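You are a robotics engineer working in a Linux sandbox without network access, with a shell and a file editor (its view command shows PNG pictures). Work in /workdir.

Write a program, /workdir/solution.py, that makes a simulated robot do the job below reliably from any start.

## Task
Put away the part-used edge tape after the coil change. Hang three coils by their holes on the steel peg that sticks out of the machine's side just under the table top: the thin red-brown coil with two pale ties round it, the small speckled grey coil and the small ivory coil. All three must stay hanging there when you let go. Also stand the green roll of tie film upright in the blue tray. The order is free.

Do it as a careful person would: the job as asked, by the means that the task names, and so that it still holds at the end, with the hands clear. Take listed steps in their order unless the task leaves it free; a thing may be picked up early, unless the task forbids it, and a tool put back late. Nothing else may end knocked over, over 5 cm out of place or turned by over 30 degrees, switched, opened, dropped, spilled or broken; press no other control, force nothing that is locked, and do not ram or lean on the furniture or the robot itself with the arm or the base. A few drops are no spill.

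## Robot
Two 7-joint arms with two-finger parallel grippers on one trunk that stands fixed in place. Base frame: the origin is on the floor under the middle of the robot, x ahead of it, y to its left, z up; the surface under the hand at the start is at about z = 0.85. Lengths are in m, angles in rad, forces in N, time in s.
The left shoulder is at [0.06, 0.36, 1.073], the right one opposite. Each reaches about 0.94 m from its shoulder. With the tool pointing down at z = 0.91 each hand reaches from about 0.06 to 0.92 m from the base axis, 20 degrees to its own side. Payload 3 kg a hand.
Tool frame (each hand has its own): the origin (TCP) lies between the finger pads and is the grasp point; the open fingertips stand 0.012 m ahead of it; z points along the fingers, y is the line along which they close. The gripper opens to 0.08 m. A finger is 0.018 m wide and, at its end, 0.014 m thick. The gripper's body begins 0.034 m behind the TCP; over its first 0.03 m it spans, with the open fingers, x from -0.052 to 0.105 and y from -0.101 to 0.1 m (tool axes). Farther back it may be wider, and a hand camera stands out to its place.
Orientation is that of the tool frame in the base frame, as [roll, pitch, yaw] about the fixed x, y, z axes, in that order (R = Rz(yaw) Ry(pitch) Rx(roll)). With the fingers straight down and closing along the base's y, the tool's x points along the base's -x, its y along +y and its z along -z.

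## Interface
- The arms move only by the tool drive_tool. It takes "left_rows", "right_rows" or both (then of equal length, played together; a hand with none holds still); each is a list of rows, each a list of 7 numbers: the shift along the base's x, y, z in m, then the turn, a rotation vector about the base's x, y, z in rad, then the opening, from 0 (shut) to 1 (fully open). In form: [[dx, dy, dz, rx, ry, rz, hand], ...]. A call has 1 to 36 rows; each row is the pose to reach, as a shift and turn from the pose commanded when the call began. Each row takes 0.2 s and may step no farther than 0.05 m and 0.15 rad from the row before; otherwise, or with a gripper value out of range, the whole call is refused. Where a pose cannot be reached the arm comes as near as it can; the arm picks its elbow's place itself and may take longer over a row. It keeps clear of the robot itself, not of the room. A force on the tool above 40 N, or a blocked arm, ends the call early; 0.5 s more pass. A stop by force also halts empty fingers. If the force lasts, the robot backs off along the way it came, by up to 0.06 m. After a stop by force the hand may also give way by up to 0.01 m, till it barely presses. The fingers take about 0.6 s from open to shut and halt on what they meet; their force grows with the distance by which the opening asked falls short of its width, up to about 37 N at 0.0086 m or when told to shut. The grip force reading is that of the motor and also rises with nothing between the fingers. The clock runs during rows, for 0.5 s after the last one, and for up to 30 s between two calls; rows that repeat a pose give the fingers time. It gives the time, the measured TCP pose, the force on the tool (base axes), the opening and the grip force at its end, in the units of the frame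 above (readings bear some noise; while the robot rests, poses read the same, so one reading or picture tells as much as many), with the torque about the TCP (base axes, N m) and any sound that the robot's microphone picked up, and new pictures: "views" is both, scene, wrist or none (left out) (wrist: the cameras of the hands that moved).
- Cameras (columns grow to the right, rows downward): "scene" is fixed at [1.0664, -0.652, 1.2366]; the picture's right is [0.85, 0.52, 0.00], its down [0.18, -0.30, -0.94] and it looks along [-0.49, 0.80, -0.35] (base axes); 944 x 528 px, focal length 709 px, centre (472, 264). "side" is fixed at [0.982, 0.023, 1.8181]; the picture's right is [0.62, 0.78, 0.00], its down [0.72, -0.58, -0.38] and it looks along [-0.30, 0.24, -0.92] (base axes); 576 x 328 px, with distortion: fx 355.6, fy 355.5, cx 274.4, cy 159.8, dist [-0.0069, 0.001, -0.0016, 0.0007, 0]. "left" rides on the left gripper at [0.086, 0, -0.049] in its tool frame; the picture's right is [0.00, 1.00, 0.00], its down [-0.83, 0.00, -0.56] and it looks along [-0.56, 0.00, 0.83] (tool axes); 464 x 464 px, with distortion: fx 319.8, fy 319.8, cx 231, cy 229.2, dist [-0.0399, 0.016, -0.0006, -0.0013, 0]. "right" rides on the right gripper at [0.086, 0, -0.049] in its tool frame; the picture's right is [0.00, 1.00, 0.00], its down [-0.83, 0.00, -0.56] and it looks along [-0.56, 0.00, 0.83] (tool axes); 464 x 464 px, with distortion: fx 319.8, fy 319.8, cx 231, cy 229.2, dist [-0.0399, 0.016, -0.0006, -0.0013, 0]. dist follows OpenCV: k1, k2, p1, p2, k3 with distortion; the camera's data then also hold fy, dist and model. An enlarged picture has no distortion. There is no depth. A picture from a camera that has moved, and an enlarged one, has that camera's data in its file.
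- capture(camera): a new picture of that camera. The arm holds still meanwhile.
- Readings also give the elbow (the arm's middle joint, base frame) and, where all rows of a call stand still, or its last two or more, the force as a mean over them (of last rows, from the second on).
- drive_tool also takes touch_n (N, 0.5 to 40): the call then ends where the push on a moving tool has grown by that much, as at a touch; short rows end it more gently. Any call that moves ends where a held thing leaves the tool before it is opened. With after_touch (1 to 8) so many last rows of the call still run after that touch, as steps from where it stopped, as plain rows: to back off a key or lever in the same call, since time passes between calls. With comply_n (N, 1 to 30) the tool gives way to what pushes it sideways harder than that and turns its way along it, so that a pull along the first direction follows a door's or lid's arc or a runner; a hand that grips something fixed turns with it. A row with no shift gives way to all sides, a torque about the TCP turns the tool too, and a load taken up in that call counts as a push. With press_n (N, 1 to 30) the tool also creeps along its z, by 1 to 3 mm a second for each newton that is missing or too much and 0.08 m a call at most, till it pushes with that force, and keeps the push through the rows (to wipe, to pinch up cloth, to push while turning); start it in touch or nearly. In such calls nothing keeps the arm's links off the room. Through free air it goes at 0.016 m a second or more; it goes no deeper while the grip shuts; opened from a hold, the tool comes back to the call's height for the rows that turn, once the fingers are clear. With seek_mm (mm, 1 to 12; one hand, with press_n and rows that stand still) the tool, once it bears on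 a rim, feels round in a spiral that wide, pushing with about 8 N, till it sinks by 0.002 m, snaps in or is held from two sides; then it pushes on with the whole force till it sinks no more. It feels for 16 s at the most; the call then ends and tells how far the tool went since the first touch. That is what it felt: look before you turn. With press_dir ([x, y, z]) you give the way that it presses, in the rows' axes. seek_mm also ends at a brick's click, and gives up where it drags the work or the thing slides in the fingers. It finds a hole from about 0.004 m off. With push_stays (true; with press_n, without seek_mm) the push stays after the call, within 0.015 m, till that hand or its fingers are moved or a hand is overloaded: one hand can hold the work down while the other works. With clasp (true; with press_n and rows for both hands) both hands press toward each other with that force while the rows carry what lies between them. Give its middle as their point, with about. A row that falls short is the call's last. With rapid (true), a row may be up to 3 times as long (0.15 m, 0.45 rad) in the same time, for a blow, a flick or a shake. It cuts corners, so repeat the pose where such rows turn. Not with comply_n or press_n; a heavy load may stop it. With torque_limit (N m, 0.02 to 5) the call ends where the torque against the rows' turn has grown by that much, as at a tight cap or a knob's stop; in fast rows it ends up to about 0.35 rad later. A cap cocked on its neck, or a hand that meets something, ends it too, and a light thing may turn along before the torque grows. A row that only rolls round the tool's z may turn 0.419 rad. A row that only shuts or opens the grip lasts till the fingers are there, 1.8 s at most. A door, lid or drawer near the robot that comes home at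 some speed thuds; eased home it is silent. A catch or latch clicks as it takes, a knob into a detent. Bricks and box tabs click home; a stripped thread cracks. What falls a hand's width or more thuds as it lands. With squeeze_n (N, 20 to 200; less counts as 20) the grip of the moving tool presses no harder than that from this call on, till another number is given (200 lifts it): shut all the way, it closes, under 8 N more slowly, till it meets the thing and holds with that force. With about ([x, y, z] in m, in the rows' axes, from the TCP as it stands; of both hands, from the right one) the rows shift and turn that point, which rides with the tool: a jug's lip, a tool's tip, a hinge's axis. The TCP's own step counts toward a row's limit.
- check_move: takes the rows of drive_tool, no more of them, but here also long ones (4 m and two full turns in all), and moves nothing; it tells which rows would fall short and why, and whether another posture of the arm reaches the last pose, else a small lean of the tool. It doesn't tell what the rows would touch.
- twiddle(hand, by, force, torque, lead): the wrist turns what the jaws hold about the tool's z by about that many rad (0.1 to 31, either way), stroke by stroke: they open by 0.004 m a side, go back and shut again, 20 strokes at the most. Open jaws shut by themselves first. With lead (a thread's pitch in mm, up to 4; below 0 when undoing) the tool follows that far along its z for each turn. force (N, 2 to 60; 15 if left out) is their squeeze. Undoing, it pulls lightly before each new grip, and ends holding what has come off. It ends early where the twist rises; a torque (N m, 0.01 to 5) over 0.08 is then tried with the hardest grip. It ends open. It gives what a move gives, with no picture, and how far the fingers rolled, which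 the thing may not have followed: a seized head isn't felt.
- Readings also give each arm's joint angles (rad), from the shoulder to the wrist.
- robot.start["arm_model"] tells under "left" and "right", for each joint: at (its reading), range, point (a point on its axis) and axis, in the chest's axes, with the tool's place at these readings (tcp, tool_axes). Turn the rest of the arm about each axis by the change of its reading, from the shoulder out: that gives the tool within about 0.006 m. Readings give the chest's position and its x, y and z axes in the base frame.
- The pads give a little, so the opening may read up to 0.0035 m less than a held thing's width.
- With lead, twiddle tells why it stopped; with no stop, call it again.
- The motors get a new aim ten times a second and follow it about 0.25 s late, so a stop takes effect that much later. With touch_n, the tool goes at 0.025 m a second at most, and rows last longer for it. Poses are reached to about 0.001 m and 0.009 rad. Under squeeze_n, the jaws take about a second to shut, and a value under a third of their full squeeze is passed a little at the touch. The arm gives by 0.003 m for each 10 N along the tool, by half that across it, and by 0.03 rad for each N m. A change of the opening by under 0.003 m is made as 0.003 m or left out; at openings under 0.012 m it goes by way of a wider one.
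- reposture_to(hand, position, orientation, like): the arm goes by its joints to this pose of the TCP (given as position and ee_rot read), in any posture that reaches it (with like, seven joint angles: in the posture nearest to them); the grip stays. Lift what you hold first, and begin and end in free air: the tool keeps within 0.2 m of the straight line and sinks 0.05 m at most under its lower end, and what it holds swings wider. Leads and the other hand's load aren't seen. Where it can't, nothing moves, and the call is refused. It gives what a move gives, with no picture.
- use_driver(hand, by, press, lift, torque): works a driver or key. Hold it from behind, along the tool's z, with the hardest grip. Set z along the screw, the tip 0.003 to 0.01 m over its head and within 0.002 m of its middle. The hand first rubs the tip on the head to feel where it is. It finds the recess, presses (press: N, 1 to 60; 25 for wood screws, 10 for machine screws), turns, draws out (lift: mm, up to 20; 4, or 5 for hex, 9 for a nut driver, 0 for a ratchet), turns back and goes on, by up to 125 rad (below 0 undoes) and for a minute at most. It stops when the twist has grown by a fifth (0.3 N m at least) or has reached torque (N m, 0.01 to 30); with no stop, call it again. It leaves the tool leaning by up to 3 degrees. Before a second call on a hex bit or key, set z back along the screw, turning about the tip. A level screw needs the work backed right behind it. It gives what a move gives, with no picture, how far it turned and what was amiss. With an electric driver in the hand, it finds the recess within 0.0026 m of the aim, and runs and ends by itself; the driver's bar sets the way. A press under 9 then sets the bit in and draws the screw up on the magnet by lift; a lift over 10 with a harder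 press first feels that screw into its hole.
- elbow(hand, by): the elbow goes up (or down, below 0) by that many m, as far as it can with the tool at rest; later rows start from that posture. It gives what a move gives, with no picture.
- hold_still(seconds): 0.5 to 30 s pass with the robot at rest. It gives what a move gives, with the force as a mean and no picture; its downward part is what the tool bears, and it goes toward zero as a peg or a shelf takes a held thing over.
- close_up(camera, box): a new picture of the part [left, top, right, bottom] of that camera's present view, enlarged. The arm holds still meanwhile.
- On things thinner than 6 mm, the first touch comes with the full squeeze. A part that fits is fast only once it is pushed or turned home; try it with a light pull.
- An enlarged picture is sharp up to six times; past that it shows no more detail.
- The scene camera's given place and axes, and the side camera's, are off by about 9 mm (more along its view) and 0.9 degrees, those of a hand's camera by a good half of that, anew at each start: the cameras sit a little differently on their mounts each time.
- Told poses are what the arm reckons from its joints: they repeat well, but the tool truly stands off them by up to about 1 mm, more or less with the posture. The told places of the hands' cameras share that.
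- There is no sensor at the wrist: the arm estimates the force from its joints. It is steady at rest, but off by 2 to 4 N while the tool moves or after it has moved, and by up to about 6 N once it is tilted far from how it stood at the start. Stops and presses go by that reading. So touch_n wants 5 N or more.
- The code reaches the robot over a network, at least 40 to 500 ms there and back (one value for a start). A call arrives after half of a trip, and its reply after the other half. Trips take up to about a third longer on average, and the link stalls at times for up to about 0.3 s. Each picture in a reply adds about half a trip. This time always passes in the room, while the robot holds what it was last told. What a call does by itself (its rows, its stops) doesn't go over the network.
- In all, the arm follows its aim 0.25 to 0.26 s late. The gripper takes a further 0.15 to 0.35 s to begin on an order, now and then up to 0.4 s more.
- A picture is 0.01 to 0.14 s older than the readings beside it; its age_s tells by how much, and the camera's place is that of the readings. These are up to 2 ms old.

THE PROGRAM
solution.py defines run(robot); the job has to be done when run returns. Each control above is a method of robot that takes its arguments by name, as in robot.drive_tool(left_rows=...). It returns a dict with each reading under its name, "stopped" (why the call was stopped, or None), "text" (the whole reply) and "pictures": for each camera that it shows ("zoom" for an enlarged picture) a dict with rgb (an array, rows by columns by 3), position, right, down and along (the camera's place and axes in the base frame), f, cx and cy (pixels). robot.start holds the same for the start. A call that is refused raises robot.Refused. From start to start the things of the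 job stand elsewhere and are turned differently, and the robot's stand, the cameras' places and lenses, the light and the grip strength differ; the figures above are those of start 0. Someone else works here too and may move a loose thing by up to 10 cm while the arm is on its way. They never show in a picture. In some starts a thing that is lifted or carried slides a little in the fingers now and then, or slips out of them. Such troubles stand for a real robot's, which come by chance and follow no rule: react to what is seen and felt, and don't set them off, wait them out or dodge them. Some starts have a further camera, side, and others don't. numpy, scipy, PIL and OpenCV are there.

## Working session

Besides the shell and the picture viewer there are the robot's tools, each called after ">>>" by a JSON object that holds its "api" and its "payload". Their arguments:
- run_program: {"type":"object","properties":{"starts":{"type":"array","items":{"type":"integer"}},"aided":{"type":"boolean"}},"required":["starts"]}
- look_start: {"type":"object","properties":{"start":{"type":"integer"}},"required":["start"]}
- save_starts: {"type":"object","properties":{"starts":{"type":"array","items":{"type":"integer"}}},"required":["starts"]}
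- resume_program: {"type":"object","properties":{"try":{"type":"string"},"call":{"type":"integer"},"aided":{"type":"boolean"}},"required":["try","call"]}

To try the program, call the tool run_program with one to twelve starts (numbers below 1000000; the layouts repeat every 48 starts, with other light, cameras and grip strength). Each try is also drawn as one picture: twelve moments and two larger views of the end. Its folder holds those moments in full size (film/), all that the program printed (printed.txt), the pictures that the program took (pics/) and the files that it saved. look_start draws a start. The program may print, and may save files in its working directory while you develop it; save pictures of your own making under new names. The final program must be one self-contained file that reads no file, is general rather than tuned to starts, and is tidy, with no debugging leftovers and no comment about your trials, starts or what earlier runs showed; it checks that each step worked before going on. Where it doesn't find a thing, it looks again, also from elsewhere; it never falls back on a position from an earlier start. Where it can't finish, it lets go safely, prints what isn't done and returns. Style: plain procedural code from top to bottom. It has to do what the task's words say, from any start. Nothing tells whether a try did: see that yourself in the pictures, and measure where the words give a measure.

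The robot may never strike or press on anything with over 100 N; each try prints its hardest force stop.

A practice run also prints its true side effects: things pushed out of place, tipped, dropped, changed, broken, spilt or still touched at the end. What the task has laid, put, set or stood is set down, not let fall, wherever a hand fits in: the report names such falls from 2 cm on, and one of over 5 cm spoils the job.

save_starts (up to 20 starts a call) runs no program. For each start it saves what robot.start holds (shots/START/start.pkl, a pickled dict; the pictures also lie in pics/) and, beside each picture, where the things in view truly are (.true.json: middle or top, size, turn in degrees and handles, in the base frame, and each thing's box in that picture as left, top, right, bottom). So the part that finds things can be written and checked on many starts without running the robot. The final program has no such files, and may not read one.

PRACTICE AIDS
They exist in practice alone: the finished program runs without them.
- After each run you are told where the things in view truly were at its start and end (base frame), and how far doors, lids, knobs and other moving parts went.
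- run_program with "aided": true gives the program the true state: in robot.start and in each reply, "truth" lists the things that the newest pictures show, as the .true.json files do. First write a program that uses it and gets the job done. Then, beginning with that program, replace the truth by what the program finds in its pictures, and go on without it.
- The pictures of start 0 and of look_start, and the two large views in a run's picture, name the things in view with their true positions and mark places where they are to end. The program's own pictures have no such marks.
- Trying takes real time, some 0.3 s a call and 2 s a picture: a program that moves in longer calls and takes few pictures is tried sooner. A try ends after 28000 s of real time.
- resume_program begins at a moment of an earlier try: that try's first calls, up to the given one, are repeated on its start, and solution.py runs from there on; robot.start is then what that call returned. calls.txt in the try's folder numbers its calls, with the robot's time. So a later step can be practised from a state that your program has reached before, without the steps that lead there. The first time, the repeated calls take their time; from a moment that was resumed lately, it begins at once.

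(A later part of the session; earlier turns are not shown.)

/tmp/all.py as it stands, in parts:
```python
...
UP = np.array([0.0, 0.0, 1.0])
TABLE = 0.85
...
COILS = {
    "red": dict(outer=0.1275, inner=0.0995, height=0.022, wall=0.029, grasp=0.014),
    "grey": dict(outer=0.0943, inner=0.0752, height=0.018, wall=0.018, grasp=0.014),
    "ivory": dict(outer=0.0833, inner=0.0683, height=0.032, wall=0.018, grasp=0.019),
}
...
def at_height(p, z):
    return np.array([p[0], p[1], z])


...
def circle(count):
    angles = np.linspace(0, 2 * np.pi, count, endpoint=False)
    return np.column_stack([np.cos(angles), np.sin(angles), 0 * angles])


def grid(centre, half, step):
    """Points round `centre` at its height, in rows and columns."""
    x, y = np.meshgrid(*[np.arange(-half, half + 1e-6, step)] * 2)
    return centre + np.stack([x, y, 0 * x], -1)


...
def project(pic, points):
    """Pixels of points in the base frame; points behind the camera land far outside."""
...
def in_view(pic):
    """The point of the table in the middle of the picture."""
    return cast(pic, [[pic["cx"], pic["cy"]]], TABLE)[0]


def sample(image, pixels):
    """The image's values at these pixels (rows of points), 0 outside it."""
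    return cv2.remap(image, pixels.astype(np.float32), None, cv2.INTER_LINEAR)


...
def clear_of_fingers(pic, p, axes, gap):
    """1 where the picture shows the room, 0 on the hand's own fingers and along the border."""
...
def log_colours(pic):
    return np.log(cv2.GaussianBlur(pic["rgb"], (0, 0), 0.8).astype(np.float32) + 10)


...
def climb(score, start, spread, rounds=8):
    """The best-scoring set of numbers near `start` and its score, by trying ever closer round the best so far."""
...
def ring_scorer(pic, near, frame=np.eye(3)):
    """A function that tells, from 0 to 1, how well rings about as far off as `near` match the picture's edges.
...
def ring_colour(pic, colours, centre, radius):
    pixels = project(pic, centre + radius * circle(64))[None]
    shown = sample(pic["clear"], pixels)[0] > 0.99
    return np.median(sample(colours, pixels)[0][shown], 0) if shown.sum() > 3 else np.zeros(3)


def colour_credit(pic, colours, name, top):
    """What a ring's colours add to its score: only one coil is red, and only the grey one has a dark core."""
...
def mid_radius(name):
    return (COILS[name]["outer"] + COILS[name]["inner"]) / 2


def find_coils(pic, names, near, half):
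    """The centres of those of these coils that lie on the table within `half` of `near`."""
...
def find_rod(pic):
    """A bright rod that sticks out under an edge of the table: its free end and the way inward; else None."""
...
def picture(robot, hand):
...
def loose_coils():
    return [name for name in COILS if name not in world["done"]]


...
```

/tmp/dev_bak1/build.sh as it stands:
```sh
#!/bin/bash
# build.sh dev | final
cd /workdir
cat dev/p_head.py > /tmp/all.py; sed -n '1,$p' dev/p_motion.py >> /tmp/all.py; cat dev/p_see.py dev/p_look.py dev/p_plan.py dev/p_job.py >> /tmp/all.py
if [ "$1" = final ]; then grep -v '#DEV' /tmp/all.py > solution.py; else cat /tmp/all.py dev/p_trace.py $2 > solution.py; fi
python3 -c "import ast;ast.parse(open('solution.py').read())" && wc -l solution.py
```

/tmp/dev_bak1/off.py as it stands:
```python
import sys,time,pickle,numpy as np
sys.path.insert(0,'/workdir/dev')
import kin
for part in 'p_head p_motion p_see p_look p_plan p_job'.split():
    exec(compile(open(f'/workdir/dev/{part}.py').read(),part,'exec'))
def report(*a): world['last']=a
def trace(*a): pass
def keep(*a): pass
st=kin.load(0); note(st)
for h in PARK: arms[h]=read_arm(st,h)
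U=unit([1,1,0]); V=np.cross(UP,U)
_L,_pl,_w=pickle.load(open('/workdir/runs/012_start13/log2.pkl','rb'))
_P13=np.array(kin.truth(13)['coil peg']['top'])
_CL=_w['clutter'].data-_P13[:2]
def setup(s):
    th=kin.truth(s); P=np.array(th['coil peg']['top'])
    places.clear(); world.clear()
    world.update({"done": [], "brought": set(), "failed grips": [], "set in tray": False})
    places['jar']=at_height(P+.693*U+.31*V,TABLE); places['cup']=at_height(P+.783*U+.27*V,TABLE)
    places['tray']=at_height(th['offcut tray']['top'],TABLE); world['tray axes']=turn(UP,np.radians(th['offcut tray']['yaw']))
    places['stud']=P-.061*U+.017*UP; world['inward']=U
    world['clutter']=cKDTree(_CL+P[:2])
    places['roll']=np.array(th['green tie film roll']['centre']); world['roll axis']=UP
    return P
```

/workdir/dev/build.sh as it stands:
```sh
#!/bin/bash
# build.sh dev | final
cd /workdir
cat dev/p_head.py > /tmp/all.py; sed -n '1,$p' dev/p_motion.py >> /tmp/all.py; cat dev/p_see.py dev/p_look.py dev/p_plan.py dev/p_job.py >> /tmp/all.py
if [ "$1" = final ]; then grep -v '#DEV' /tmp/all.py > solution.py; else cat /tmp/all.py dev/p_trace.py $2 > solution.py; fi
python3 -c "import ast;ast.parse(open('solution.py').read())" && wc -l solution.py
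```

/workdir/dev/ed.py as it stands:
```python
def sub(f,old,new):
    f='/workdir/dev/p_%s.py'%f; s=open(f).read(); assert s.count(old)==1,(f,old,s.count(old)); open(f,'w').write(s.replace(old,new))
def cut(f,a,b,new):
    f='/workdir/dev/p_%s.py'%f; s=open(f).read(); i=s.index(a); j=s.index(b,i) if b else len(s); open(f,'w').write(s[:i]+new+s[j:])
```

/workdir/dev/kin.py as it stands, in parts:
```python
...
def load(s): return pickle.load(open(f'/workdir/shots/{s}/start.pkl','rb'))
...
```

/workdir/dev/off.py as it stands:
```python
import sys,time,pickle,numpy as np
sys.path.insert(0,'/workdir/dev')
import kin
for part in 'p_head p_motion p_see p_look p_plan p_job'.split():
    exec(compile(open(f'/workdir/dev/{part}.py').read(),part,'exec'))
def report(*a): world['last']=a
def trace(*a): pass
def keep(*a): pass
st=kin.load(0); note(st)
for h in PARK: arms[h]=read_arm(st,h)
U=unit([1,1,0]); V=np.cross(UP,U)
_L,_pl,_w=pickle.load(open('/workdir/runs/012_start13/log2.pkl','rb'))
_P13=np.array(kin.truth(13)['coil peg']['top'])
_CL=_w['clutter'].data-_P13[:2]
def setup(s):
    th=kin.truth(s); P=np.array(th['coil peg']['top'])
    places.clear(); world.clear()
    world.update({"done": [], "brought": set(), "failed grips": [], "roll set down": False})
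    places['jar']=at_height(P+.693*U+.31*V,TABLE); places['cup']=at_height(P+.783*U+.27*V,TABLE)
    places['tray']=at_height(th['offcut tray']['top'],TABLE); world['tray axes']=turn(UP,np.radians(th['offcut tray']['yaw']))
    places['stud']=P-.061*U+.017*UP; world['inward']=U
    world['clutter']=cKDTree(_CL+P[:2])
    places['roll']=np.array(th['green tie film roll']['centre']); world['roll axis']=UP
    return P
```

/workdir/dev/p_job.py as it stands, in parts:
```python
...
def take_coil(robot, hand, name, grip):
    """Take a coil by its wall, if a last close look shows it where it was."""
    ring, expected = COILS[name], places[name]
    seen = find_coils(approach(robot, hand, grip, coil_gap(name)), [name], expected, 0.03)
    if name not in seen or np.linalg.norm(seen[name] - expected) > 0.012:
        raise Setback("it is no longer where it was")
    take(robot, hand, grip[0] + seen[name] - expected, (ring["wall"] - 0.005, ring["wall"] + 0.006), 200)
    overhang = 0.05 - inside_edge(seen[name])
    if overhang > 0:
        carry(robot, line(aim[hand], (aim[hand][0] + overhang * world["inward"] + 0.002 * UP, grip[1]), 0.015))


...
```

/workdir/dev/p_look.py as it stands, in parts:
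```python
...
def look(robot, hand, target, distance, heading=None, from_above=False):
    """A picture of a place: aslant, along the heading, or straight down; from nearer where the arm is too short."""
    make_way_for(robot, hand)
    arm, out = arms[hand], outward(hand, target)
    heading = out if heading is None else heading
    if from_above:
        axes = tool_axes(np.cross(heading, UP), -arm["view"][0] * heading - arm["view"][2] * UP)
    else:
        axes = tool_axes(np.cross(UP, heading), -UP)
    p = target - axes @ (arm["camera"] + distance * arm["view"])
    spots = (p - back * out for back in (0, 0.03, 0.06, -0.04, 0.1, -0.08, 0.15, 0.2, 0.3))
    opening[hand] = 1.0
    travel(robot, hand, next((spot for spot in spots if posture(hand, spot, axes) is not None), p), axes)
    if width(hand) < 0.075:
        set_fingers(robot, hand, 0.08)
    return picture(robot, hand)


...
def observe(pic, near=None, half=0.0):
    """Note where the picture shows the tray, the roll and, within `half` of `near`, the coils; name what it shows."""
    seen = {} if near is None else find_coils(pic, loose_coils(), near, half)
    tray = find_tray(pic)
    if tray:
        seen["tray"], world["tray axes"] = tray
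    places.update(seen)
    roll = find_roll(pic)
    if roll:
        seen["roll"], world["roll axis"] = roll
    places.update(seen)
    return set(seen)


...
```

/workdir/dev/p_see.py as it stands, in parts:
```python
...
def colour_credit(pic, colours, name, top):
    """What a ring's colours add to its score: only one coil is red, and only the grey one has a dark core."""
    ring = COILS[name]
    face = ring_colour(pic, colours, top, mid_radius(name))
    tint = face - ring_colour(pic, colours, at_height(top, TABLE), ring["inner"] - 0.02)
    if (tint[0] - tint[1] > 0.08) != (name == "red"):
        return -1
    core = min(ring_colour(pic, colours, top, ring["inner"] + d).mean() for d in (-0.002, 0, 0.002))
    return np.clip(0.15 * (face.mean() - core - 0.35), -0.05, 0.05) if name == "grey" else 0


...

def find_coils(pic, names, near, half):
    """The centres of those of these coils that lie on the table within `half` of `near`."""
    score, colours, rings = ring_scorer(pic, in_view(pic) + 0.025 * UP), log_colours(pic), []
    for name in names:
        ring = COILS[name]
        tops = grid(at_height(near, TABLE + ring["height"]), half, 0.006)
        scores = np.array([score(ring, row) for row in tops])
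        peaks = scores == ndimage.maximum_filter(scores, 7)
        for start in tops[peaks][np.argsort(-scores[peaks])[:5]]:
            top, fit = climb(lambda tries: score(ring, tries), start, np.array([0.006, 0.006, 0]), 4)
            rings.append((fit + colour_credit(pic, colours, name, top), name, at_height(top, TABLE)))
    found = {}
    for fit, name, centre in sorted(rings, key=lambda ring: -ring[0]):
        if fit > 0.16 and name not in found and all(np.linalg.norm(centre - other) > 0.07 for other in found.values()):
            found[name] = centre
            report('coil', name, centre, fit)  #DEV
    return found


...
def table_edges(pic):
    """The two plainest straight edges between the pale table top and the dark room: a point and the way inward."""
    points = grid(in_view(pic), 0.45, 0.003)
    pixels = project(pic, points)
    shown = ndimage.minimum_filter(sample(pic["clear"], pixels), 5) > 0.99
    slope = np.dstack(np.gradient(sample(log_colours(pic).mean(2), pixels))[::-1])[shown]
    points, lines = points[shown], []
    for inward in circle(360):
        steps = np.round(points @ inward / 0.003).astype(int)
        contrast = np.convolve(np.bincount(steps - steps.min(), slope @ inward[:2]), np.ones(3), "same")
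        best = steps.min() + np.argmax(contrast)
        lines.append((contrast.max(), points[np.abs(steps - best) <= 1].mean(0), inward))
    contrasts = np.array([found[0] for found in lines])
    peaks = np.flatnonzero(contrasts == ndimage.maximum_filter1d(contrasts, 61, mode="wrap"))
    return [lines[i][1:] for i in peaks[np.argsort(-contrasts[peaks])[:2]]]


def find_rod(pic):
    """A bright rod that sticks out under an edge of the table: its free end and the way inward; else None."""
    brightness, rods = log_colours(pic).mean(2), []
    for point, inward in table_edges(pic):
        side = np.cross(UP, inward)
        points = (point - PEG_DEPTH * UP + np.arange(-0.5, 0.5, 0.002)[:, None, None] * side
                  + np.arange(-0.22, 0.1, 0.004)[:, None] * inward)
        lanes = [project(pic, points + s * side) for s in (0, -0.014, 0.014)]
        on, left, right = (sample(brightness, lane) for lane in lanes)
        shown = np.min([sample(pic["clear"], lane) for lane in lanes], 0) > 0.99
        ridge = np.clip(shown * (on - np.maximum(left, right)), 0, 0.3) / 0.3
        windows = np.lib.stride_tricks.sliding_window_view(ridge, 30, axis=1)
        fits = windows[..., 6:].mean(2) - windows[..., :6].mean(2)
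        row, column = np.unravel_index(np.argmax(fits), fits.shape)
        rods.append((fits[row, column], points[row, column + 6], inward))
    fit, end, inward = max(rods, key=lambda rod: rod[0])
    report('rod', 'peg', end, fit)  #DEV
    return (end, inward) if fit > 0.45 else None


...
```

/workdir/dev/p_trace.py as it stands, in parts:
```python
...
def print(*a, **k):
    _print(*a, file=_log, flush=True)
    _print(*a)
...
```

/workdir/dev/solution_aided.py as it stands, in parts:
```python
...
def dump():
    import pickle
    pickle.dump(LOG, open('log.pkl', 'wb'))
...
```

View /workdir/viz/a.png

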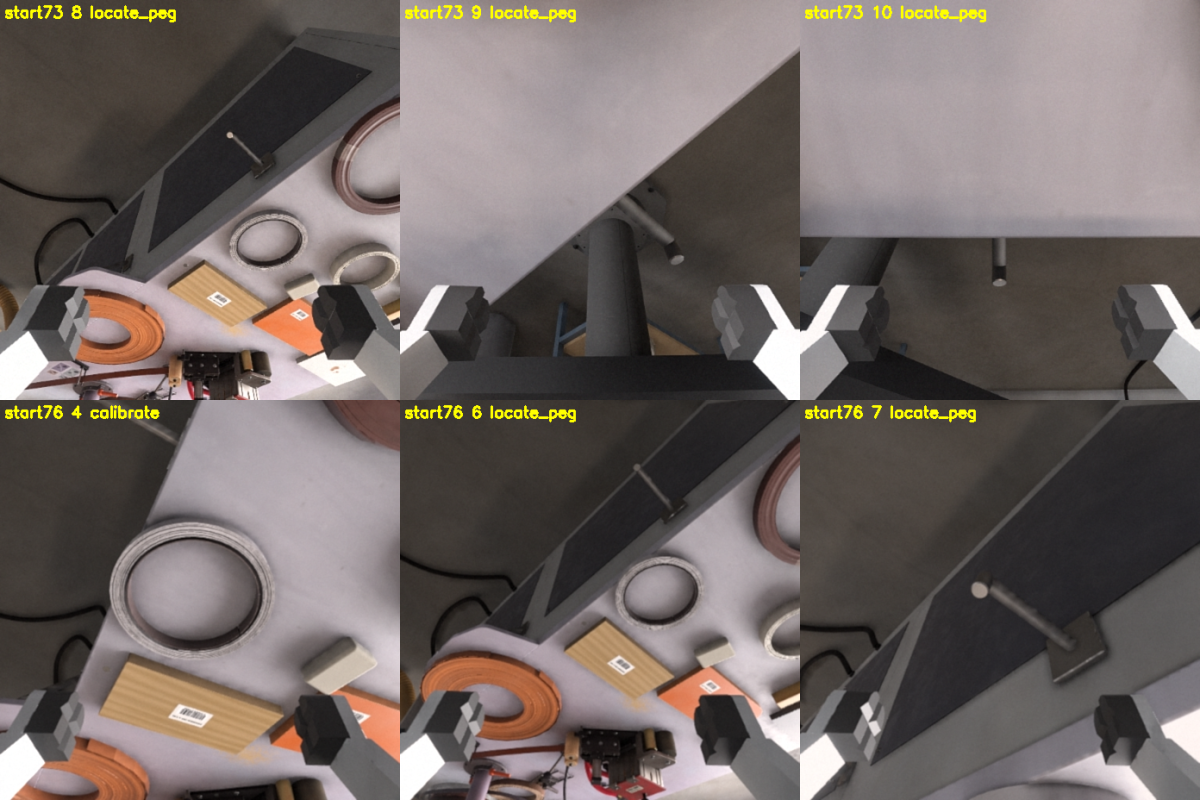

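```bash
cd /workdir && cat > /tmp/t11.py <<'EOF'
exec(open('/workdir/dev/off.py').read())
import glob
NAMES={'red': 'red-brown tape coil', 'grey': 'small grey tape coil', 'ivory': 'small ivory tape coil'}
out=[]
for d in sorted(glob.glob('/workdir/runs/012*')+glob.glob('/workdir/runs/016*')+glob.glob('/workdir/runs/021*'))[int(sys.argv[1])::2]:
    try: L,pl,w=pickle.load(open(d+'/log2.pkl','rb'))
    except Exception as ex: continue
    for i,e in enumerate(L):
        if e['tag'] not in ('survey','locate_coil') or i>16: continue
        pic=e['pic']; pic['clear']=clear_of_fingers(pic,*e['pose'],e['width'])
        near,half=in_view(pic),(0.36 if e['tag']=='survey' else .17)
        score, colours = ring_scorer(pic, in_view(pic) + 0.025 * UP), log_colours(pic)
        br=colours.mean(2); pale=np.median(colours[br>=np.percentile(br,60)],0); pale2=np.median(colours[br>=np.percentile(br,85)],0)
        for name,ring in COILS.items():
            tops = grid(at_height(near, TABLE + ring["height"]), half, 0.006)
            scores = np.array([score(ring, row) for row in tops])
            peaks = scores == ndimage.maximum_filter(scores, 7)
            for start in tops[peaks][np.argsort(-scores[peaks])[:5]]:
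                top, fit = climb(lambda tries: score(ring, tries), start, np.array([0.006, 0.006, 0]), 4)
                if fit<0.09: continue
                cr=colour_credit(pic, colours, name, top)
                dist={n:np.linalg.norm(np.array(e['known'][NAMES[n]]['centre'])[:2]-top[:2]) if NAMES[n] in e['known'] else 9 for n in COILS}
                face=ring_colour(pic, colours, top, mid_radius(name)); ins=ring_colour(pic, colours, at_height(top, TABLE), ring["inner"] - 0.02)
                out.append(dict(run=d[-11:],i=i,name=name,fit=fit,cr=cr,dist=dist,top=top,face=face,ins=ins,pale=pale,pale2=pale2,shown=(sample(pic['clear'],project(pic,top+mid_radius(name)*circle(64))[None])[0]>.99).mean()))
pickle.dump(out,open('/tmp/cand%s.pkl'%sys.argv[1],'wb'))
EOF
time (python3 /tmp/t11.py 0 & python3 /tmp/t11.py 1; wait)
```

```text
real	1m21.689s
user	2m37.231s
sys	0m0.507s
```

```bash
cd /workdir && python3 - <<'EOF'
import pickle,numpy as np
C=pickle.load(open('/tmp/cand0.pkl','rb'))+pickle.load(open('/tmp/cand1.pkl','rb'))
P=lambda a:np.percentile(a,[0,5,50,95,100]).round(2)
def feats(c):
    f=c['face']-c['pale2']; n=c['ins']-c['pale2']
    return [c['fit']+c['cr'],f[0]-f[1],f[0]-f[2],f.mean(),n[0]-n[2],n.mean(),c['shown']]
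N='score face_rg face_rb face_br in_rb in_br shown'.split()
for name in ('red','grey','ivory'):
    T=[c for c in C if c['name']==name and c['dist'][name]<.03 and c['fit']+c['cr']>.16]
    print(name,len(T))
    A=np.array([feats(c) for c in T])
    for k,n in enumerate(N): print('   ',n,P(A[:,k]))
    F=[c for c in C if c['name']==name and min(c['dist'].values())>.07 and c['fit']+c['cr']>.11]
    F.sort(key=lambda c:-c['fit']-c['cr'])
    print('  false',len(F))
    for c in F[:12]: print('     ',c['run'],c['i'],c['top'].round(2),np.round(feats(c),2))
EOF
```

```text
red 92
    score [0.16 0.31 0.4  0.51 0.55]
    face_rg [0.12 0.16 0.24 0.27 0.3 ]
    face_rb [0.15 0.19 0.31 0.35 0.38]
    face_br [-0.96 -0.85 -0.72 -0.5  -0.39]
    in_rb [-0.07 -0.06 -0.    0.04  0.11]
    in_br [-0.58 -0.5  -0.28 -0.16 -0.1 ]
    shown [0.42 0.61 1.   1.   1.  ]
  false 5
      021_start76 0 [ 1.01 -0.42  0.87] [ 0.29  0.44  0.88 -0.5   0.15 -0.55  0.39]
      016_start60 1 [1.01 0.44 0.87] [ 0.12  0.16  0.57 -0.45  0.19 -0.23  1.  ]
      016_start52 1 [1.02 0.7  0.87] [ 0.12  0.22  0.44 -0.39 -0.32 -0.48  0.34]
      /012_start3 1 [1.02 0.71 0.87] [ 0.12  0.21  0.58 -0.37 -0.41 -0.68  0.31]
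      012_start26 1 [1.02 0.7  0.87] [ 0.11  0.21  0.6  -0.28 -0.46 -0.65  0.34]
grey 104
    score [0.27 0.31 0.42 0.46 0.48]
    face_rg [-0.06 -0.02 -0.    0.01  0.02]
    face_rb [-0.07 -0.02  0.02  0.04  0.05]
    face_br [-0.35 -0.32 -0.17 -0.1  -0.09]
    in_rb [-0.11 -0.06 -0.02  0.02  0.03]
    in_br [-0.52 -0.43 -0.24 -0.11 -0.07]
    shown [0.67 0.91 1.   1.   1.  ]
  false 14
      021_start77 1 [0.97 0.01 0.87] [ 0.2  -0.01  0.05 -0.55 -0.04 -5.35  0.17]
      016_start56 0 [ 1.01 -0.45  0.87] [ 0.2  -0.02 -0.01 -0.89 -0.08 -5.14  0.22]
      /012_start3 1 [1.01 0.7  0.87] [ 0.2  -0.21 -0.3  -0.54 -0.1  -5.31  0.22]
      012_start32 1 [1.01 0.69 0.87] [ 0.18 -0.28 -0.31 -0.6  -0.07 -5.39  0.27]
      021_start73 2 [ 0.98 -0.68  0.87] [ 0.17 -0.07 -0.04 -0.83 -0.1  -5.37  0.2 ]
      016_start60 0 [0.93 0.25 0.87] [ 0.16  0.    0.07 -0.06  0.07 -0.2   0.19]
      012_start26 1 [1.01 0.69 0.87] [ 0.15 -0.29 -0.35 -0.55 -0.41 -0.46  0.3 ]
      016_start63 1 [0.99 0.7  0.87] [ 0.15  0.    0.01 -0.39  0.01 -5.34  0.22]
      021_start78 1 [0.97 0.67 0.87] [ 0.15  0.   -0.   -0.34  0.22 -0.71  0.33]
      016_start57 2 [ 0.95 -0.67  0.87] [ 0.14 -0.03  0.02 -0.88 -0.   -1.37  0.27]
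      021_start76 0 [0.97 0.16 0.87] [ 0.14  0.19  0.47 -0.23  0.84 -0.29  0.55]
      016_start60 1 [0.98 0.03 0.87] [ 0.13  0.01  0.07 -0.47  0.51 -0.33  0.3 ]
ivory 76
    score [0.16 0.25 0.32 0.38 0.38]
    face_rg [-0.02 -0.01  0.    0.02  0.03]
    face_rb [-0.03  0.04  0.08  0.1   0.11]
    face_br [-0.28 -0.19 -0.06  0.02  0.06]
    in_rb [-0.07 -0.04  0.01  0.06  0.1 ]
    in_br [-0.83 -0.63 -0.34 -0.2  -0.15]
    shown [0.27 0.48 1.   1.   1.  ]
  false 49
      012_start32 1 [0.98 0.66 0.88] [ 0.18 -0.14 -0.18 -0.95 -0.17 -0.81  0.33]
      021_start76 0 [ 0.99 -0.4   0.88] [ 0.17  0.11  0.12 -0.75  0.13 -0.44  0.39]
      016_start57 1 [0.99 0.72 0.88] [ 0.17 -0.07 -0.07 -5.24 -0.07 -5.24  0.  ]
      016_start60 0 [ 0.98 -0.46  0.88] [ 0.17 -0.05 -0.04 -5.27 -0.04 -5.27  0.  ]
      /012_start3 1 [1.01 0.69 0.88] [ 0.17 -0.2  -0.3  -0.42 -0.38 -0.59  0.22]
      016_start65 0 [0.96 0.25 0.88] [ 0.16 -0.04 -0.03 -5.25 -0.03 -5.25  0.  ]
      021_start81 0 [ 0.99 -0.46  0.88] [ 0.15 -0.03  0.01 -5.26  0.01 -5.26  0.  ]
      021_start73 3 [1.15 0.54 0.88] [ 0.15  0.02  0.05 -1.28 -0.04 -5.4   0.11]
      016_start54 2 [ 0.9  -0.06  0.88] [ 0.15  0.03  0.12 -0.05  0.41 -0.75  0.33]
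      021_start76 0 [ 0.89 -0.45  0.88] [ 0.15  0.44  0.86 -0.5   0.86 -0.5   0.17]
      021_start77 1 [0.96 0.02 0.88] [ 0.14 -0.01  0.05 -0.61 -0.04 -5.35  0.11]
      012_start32 1 [0.66 0.43 0.88] [ 0.14 -0.25 -0.37 -1.07 -0.15 -0.64  1.  ]
```

```bash
cd /workdir && python3 - <<'EOF'
exec(open('dev/ed.py').read())
sub('see','''    """What a ring's colours add to its score: only one coil is red, and only the grey one has a dark core."""''',
'''    """What a ring's colours add to its score: one coil is red-brown (not orange), the others have no colour to
    speak of, and only the grey one has a dark core."""''')
sub('see','''    if (tint[0] - tint[1] > 0.08) != (name == "red"):
''','''    if (tint[0] - tint[1] > 0.08) != (name == "red") or np.ptp(tint) > (0.55 if name == "red" else 0.25):
''')
sub('see','''def find_coils(pic, names, near, half):
    """The centres of those of these coils that lie on the table within `half` of `near`."""
''','''def find_coils(pic, names, near, half, share):
    """The centres of those of these coils that lie on the table within `half` of `near`, with at least that
    share of them in the picture."""
''')
sub('see','''            rings.append((fit + colour_credit(pic, colours, name, top), name, at_height(top, TABLE)))
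''','''            if sample(pic["clear"], project(pic, top + mid_radius(name) * circle(64))[None]).mean() >= share:
                rings.append((fit + colour_credit(pic, colours, name, top), name, at_height(top, TABLE)))
''')
sub('look','''find_coils(pic, loose_coils(), near, half)''','''find_coils(pic, loose_coils(), near, half, 0.5)''')
sub('job','''[name], expected, 0.03)''','''[name], expected, 0.03, 0)''')
sub('see','''    """The two plainest straight edges between the pale table top and the dark room: a point and the way inward."""''',
'''    """The two plainest straight edges from the dark room onto the pale table top that face the robot: a point
    on each, and the way inward."""''')
sub('see','''        lines.append((contrast.max(), points[np.abs(steps - best) <= 1].mean(0), inward))
''','''        point = points[np.abs(steps - best) <= 1].mean(0)
        lines.append((contrast.max() if inward @ point > 0 else -np.inf, point, inward))
''')
sub('see','''    return [lines[i][1:] for i in peaks[np.argsort(-contrasts[peaks])[:2]]]
''','''    return [lines[i][1:] for i in peaks[np.argsort(-contrasts[peaks])[:2]] if contrasts[i] > 0]
''')
sub('see','''    fit, end, inward = max(rods, key=lambda rod: rod[0])
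    report('rod', 'peg', end, fit)  #DEV
''','''    fit, end, inward = max(rods, key=lambda rod: rod[0], default=(0, None, None))
    if rods: report('rod', 'peg', end, fit)  #DEV
''')
sub('look','''(0, 0.03, 0.06, -0.04, 0.1, -0.08, 0.15, 0.2, 0.3))''','''(0, 0.03, 0.06, -0.04, 0.1, -0.08, 0.15, 0.2, 0.3, 0.45, 0.6))''')
EOF
cat > /tmp/t12.py <<'EOF'
exec(open('/workdir/dev/off.py').read())
import glob
NAMES={'red': 'red-brown tape coil', 'grey': 'small grey tape coil', 'ivory': 'small ivory tape coil'}
n=0; errs=[]
for d in sorted(glob.glob('/workdir/runs/012*')+glob.glob('/workdir/runs/016*')+glob.glob('/workdir/runs/02[1-9]*'))[int(sys.argv[1])::2]:
    try: L,pl,w=pickle.load(open(d+'/log2.pkl','rb'))
    except Exception as ex: continue
    lines=open(d+'/trace.txt').read().split('PIC ')[1:]
    for i,e in enumerate(L):
        pic=e['pic']; pic['clear']=clear_of_fingers(pic,*e['pose'],e['width'])
        old={l.split()[2]:np.array(list(map(float,l.split()[3:6]))) for l in lines[i].split('\n') if l.startswith('SEE coil')}
        if e['tag']=='approach' and old:
            (name,c),=old.items()
            r=find_coils(pic,[name],c,.03,0); n+=1
            if name not in r: print(d[-11:],i,'approach lost',name)
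        elif e['tag'] in('locate_coil','calibrate') and old:
            for name,c in old.items():
                r=find_coils(pic,[name],c,.02,.5); n+=1
                if name not in r: print(d[-11:],i,e['tag'],'lost',name,'true err',np.linalg.norm(np.array(e['known'][NAMES[name]]['centre'])[:2]-c[:2]).round(3),'off view',np.linalg.norm(c-in_view(pic)).round(2))
        elif e['hand']=='right' and (e['tag']=='survey' and i==0 or 'SEE rod' in lines[i]) and 'stud' in pl:
            r=find_rod(pic); errs.append((np.nan,)*3 if r is None else (1000*(r[0]-pl['stud'])@U,1000*(r[0]-pl['stud'])@V,np.degrees(r[1]@V)*np.sign(r[1]@U)+180*(r[1]@U<0)))
print(n,len(errs),np.isnan(errs).any(1).sum(),np.nanmin(errs,0).round(1),np.nanmax(errs,0).round(1))
EOF
(python3 /tmp/t12.py 0 & python3 /tmp/t12.py 1; wait)
```

```text
224 35 0 [-15.1  -9.2  -1. ] [17.6  8.   1. ]
237 34 0 [-12.2 -12.4  -1. ] [18.8  6.1  1. ]
```

```bash
cd /workdir && for d in runs/021*; do echo -n "${d#runs/}: "; grep -E "carry_across>carry_by_feel|set_down>carry_by_feel" $d/trace.txt | awk '{for(i=1;i<=NF;i++){if($i=="e")e=$(i+1); if($i=="w")w=$(i+1)}; if (w>0.05) printf "%s %s %s | ", substr($3,1,5), e, ($0~/stopped/?"touch":"")}'; echo; done; sed -n '/locate_roll/,$p' runs/021_start68/trace.txt | grep -v "rise\|park\|look>" | cut -c1-160; dev/build.sh dev
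```

```text
021_start112: carry 0.4/0.005  | set_d 5.8/0.003 touch | 
021_start68: carry 12.3/0.002 touch | set_d 24.0/0.002 touch | set_d 22.7/0.010 touch | 
021_start70: carry 0.4/0.004  | set_d 6.3/0.003 touch | 
021_start71: carry 0.5/0.004  | set_d 5.8/0.004 touch | 
021_start72: carry 0.5/0.002  | set_d 6.5/0.001 touch | 
021_start73: carry 0.5/0.007  | set_d 6.3/0.005 touch | 
021_start75: carry 0.1/0.003  | set_d 5.8/0.003 touch | 
021_start76: carry 0.4/0.006  | set_d 6.4/0.002 touch | 
021_start77: carry 0.5/0.005  | set_d 6.5/0.003 touch | 
021_start78: carry 0.4/0.004  | set_d 6.2/0.002 touch | 
021_start79: carry 0.3/0.002  | set_d 6.4/0.005 touch | 
021_start81: carry 0.5/0.007  | set_d 5.9/0.005 touch | 
PIC 24 locate_roll left
SEE tray tray 0.575 0.272 0.850 0.09 err -3 -2 -4
SEE roll roll 0.865 0.200 0.886 0.05 err 1 0 0
SEE core core 10.630 0.00 
SEE jar jar 0.775 0.438 0.850 0.05 
SEE cup cup 0.868 0.477 0.850 0.46 
SEE plan roll 0.000 0.000 0.021 15.000 0.046 6.000 0.002 0.002 0.000 1.000 1.000 0.00 
  l t310 approach>travel p 0.794 0.207 1.059 e 0.7/0.002 q 0.29 0.54 -0.07 1.40 -0.14 1.00 -2.45 F 0 -0 -0 w 0.0800 g0  
  l t311 stand_roll>approach p 0.853 0.196 0.976 e 0.8/0.002 q 0.27 0.86 -0.06 1.08 -0.13 1.00 -2.45 F -1 1 -2 w 0.0800 g0  
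PIC 25 approach left
SEE roll roll 0.862 0.199 0.886 0.03 err -2 -1 0
SEE core core 11.000 0.00 
  l t315 take>feel p 0.862 0.199 0.906 e 0.7/0.001 q 0.25 0.97 -0.05 1.06 -0.14 0.91 -2.44 F 1 -2 0 w 0.0800 g0  
  l t317 take>set_fingers p 0.862 0.199 0.907 e 0.4/0.001 q 0.25 0.97 -0.05 1.06 -0.14 0.91 -2.44 F 0 -2 1 w 0.0578 g25  
  l t318 carry_across>carry_to p 0.862 0.199 0.922 e 0.4/0.001 q 0.25 0.95 -0.04 1.05 -0.14 0.93 -2.45 F 1 0 -3 w 0.0578 g25  
  l t320 carry_across>carry_to p 0.720 0.237 0.924 e 0.4/0.002 q 0.29 0.45 -0.09 1.90 -0.20 0.58 -2.38 F 0 -0 -3 w 0.0589 g28  
  l t321 carry_across>carry_to p 0.720 0.236 0.974 e 0.5/0.002 q 0.28 0.38 -0.07 1.88 -0.19 0.68 -2.40 F 0 0 -3 w 0.0579 g26  
  l t322 carry_across>carry_to p 0.682 0.246 0.975 e 0.5/0.001 q 0.28 0.27 -0.08 2.04 -0.21 0.62 -2.38 F 1 0 -4 w 0.0579 g25  
  l t324 carry_across>carry_by_feel p 0.682 0.246 0.968 e 12.3/0.002 q 0.27 0.28 -0.08 2.04 -0.22 0.61 -2.38 F 1 0 -4 w 0.0579 g25 stopped in row 4 (left hand):
  l t325 carry_across>carry_to p 0.683 0.245 0.974 e 1.2/0.002 q 0.28 0.27 -0.07 2.04 -0.22 0.63 -2.38 F -0 1 -3 w 0.0579 g26  
  l t326 carry_across>carry_to p 0.575 0.272 0.974 e 0.7/0.002 q 0.27 -0.02 -0.08 2.43 -0.29 0.53 -2.33 F -1 0 -3 w 0.0579 g26  
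  l t330 set_down>carry_by_feel p 0.575 0.272 0.930 e 24.0/0.002 q 0.26 0.08 -0.09 2.45 -0.34 0.41 -2.28 F -1 -1 -4 w 0.0579 g25 stopped in row 11 (left hand): 
  l t331 set_down>carry_by_feel p 0.576 0.272 0.929 e 22.7/0.010 q 0.26 0.08 -0.09 2.46 -0.35 0.39 -2.27 F 0 -1 -2 w 0.0579 g25 stopped in row 4 (left hand): th
  l t332 let_go>set_fingers p 0.575 0.272 0.929 e 0.5/0.009 q 0.26 0.08 -0.09 2.45 -0.35 0.41 -2.27 F 1 -0 -1 w 0.0798 g0  
  l t334 set_down>let_go p 0.562 0.267 0.997 e 1.3/0.009 q 0.27 -0.10 -0.07 2.45 -0.28 0.58 -2.32 F 2 0 -1 w 0.0798 g0  
PIC 26 locate_roll left
SEE tray tray 0.576 0.273 0.850 0.10 err -2 -1 -4
SEE roll roll 0.588 0.277 0.891 0.13 err -1 -0 0
SEE core core 10.752 0.00 
SEE jar jar 0.776 0.438 0.850 0.07 
SEE cup cup 0.868 0.477 0.850 0.25 
1377 solution.py
```

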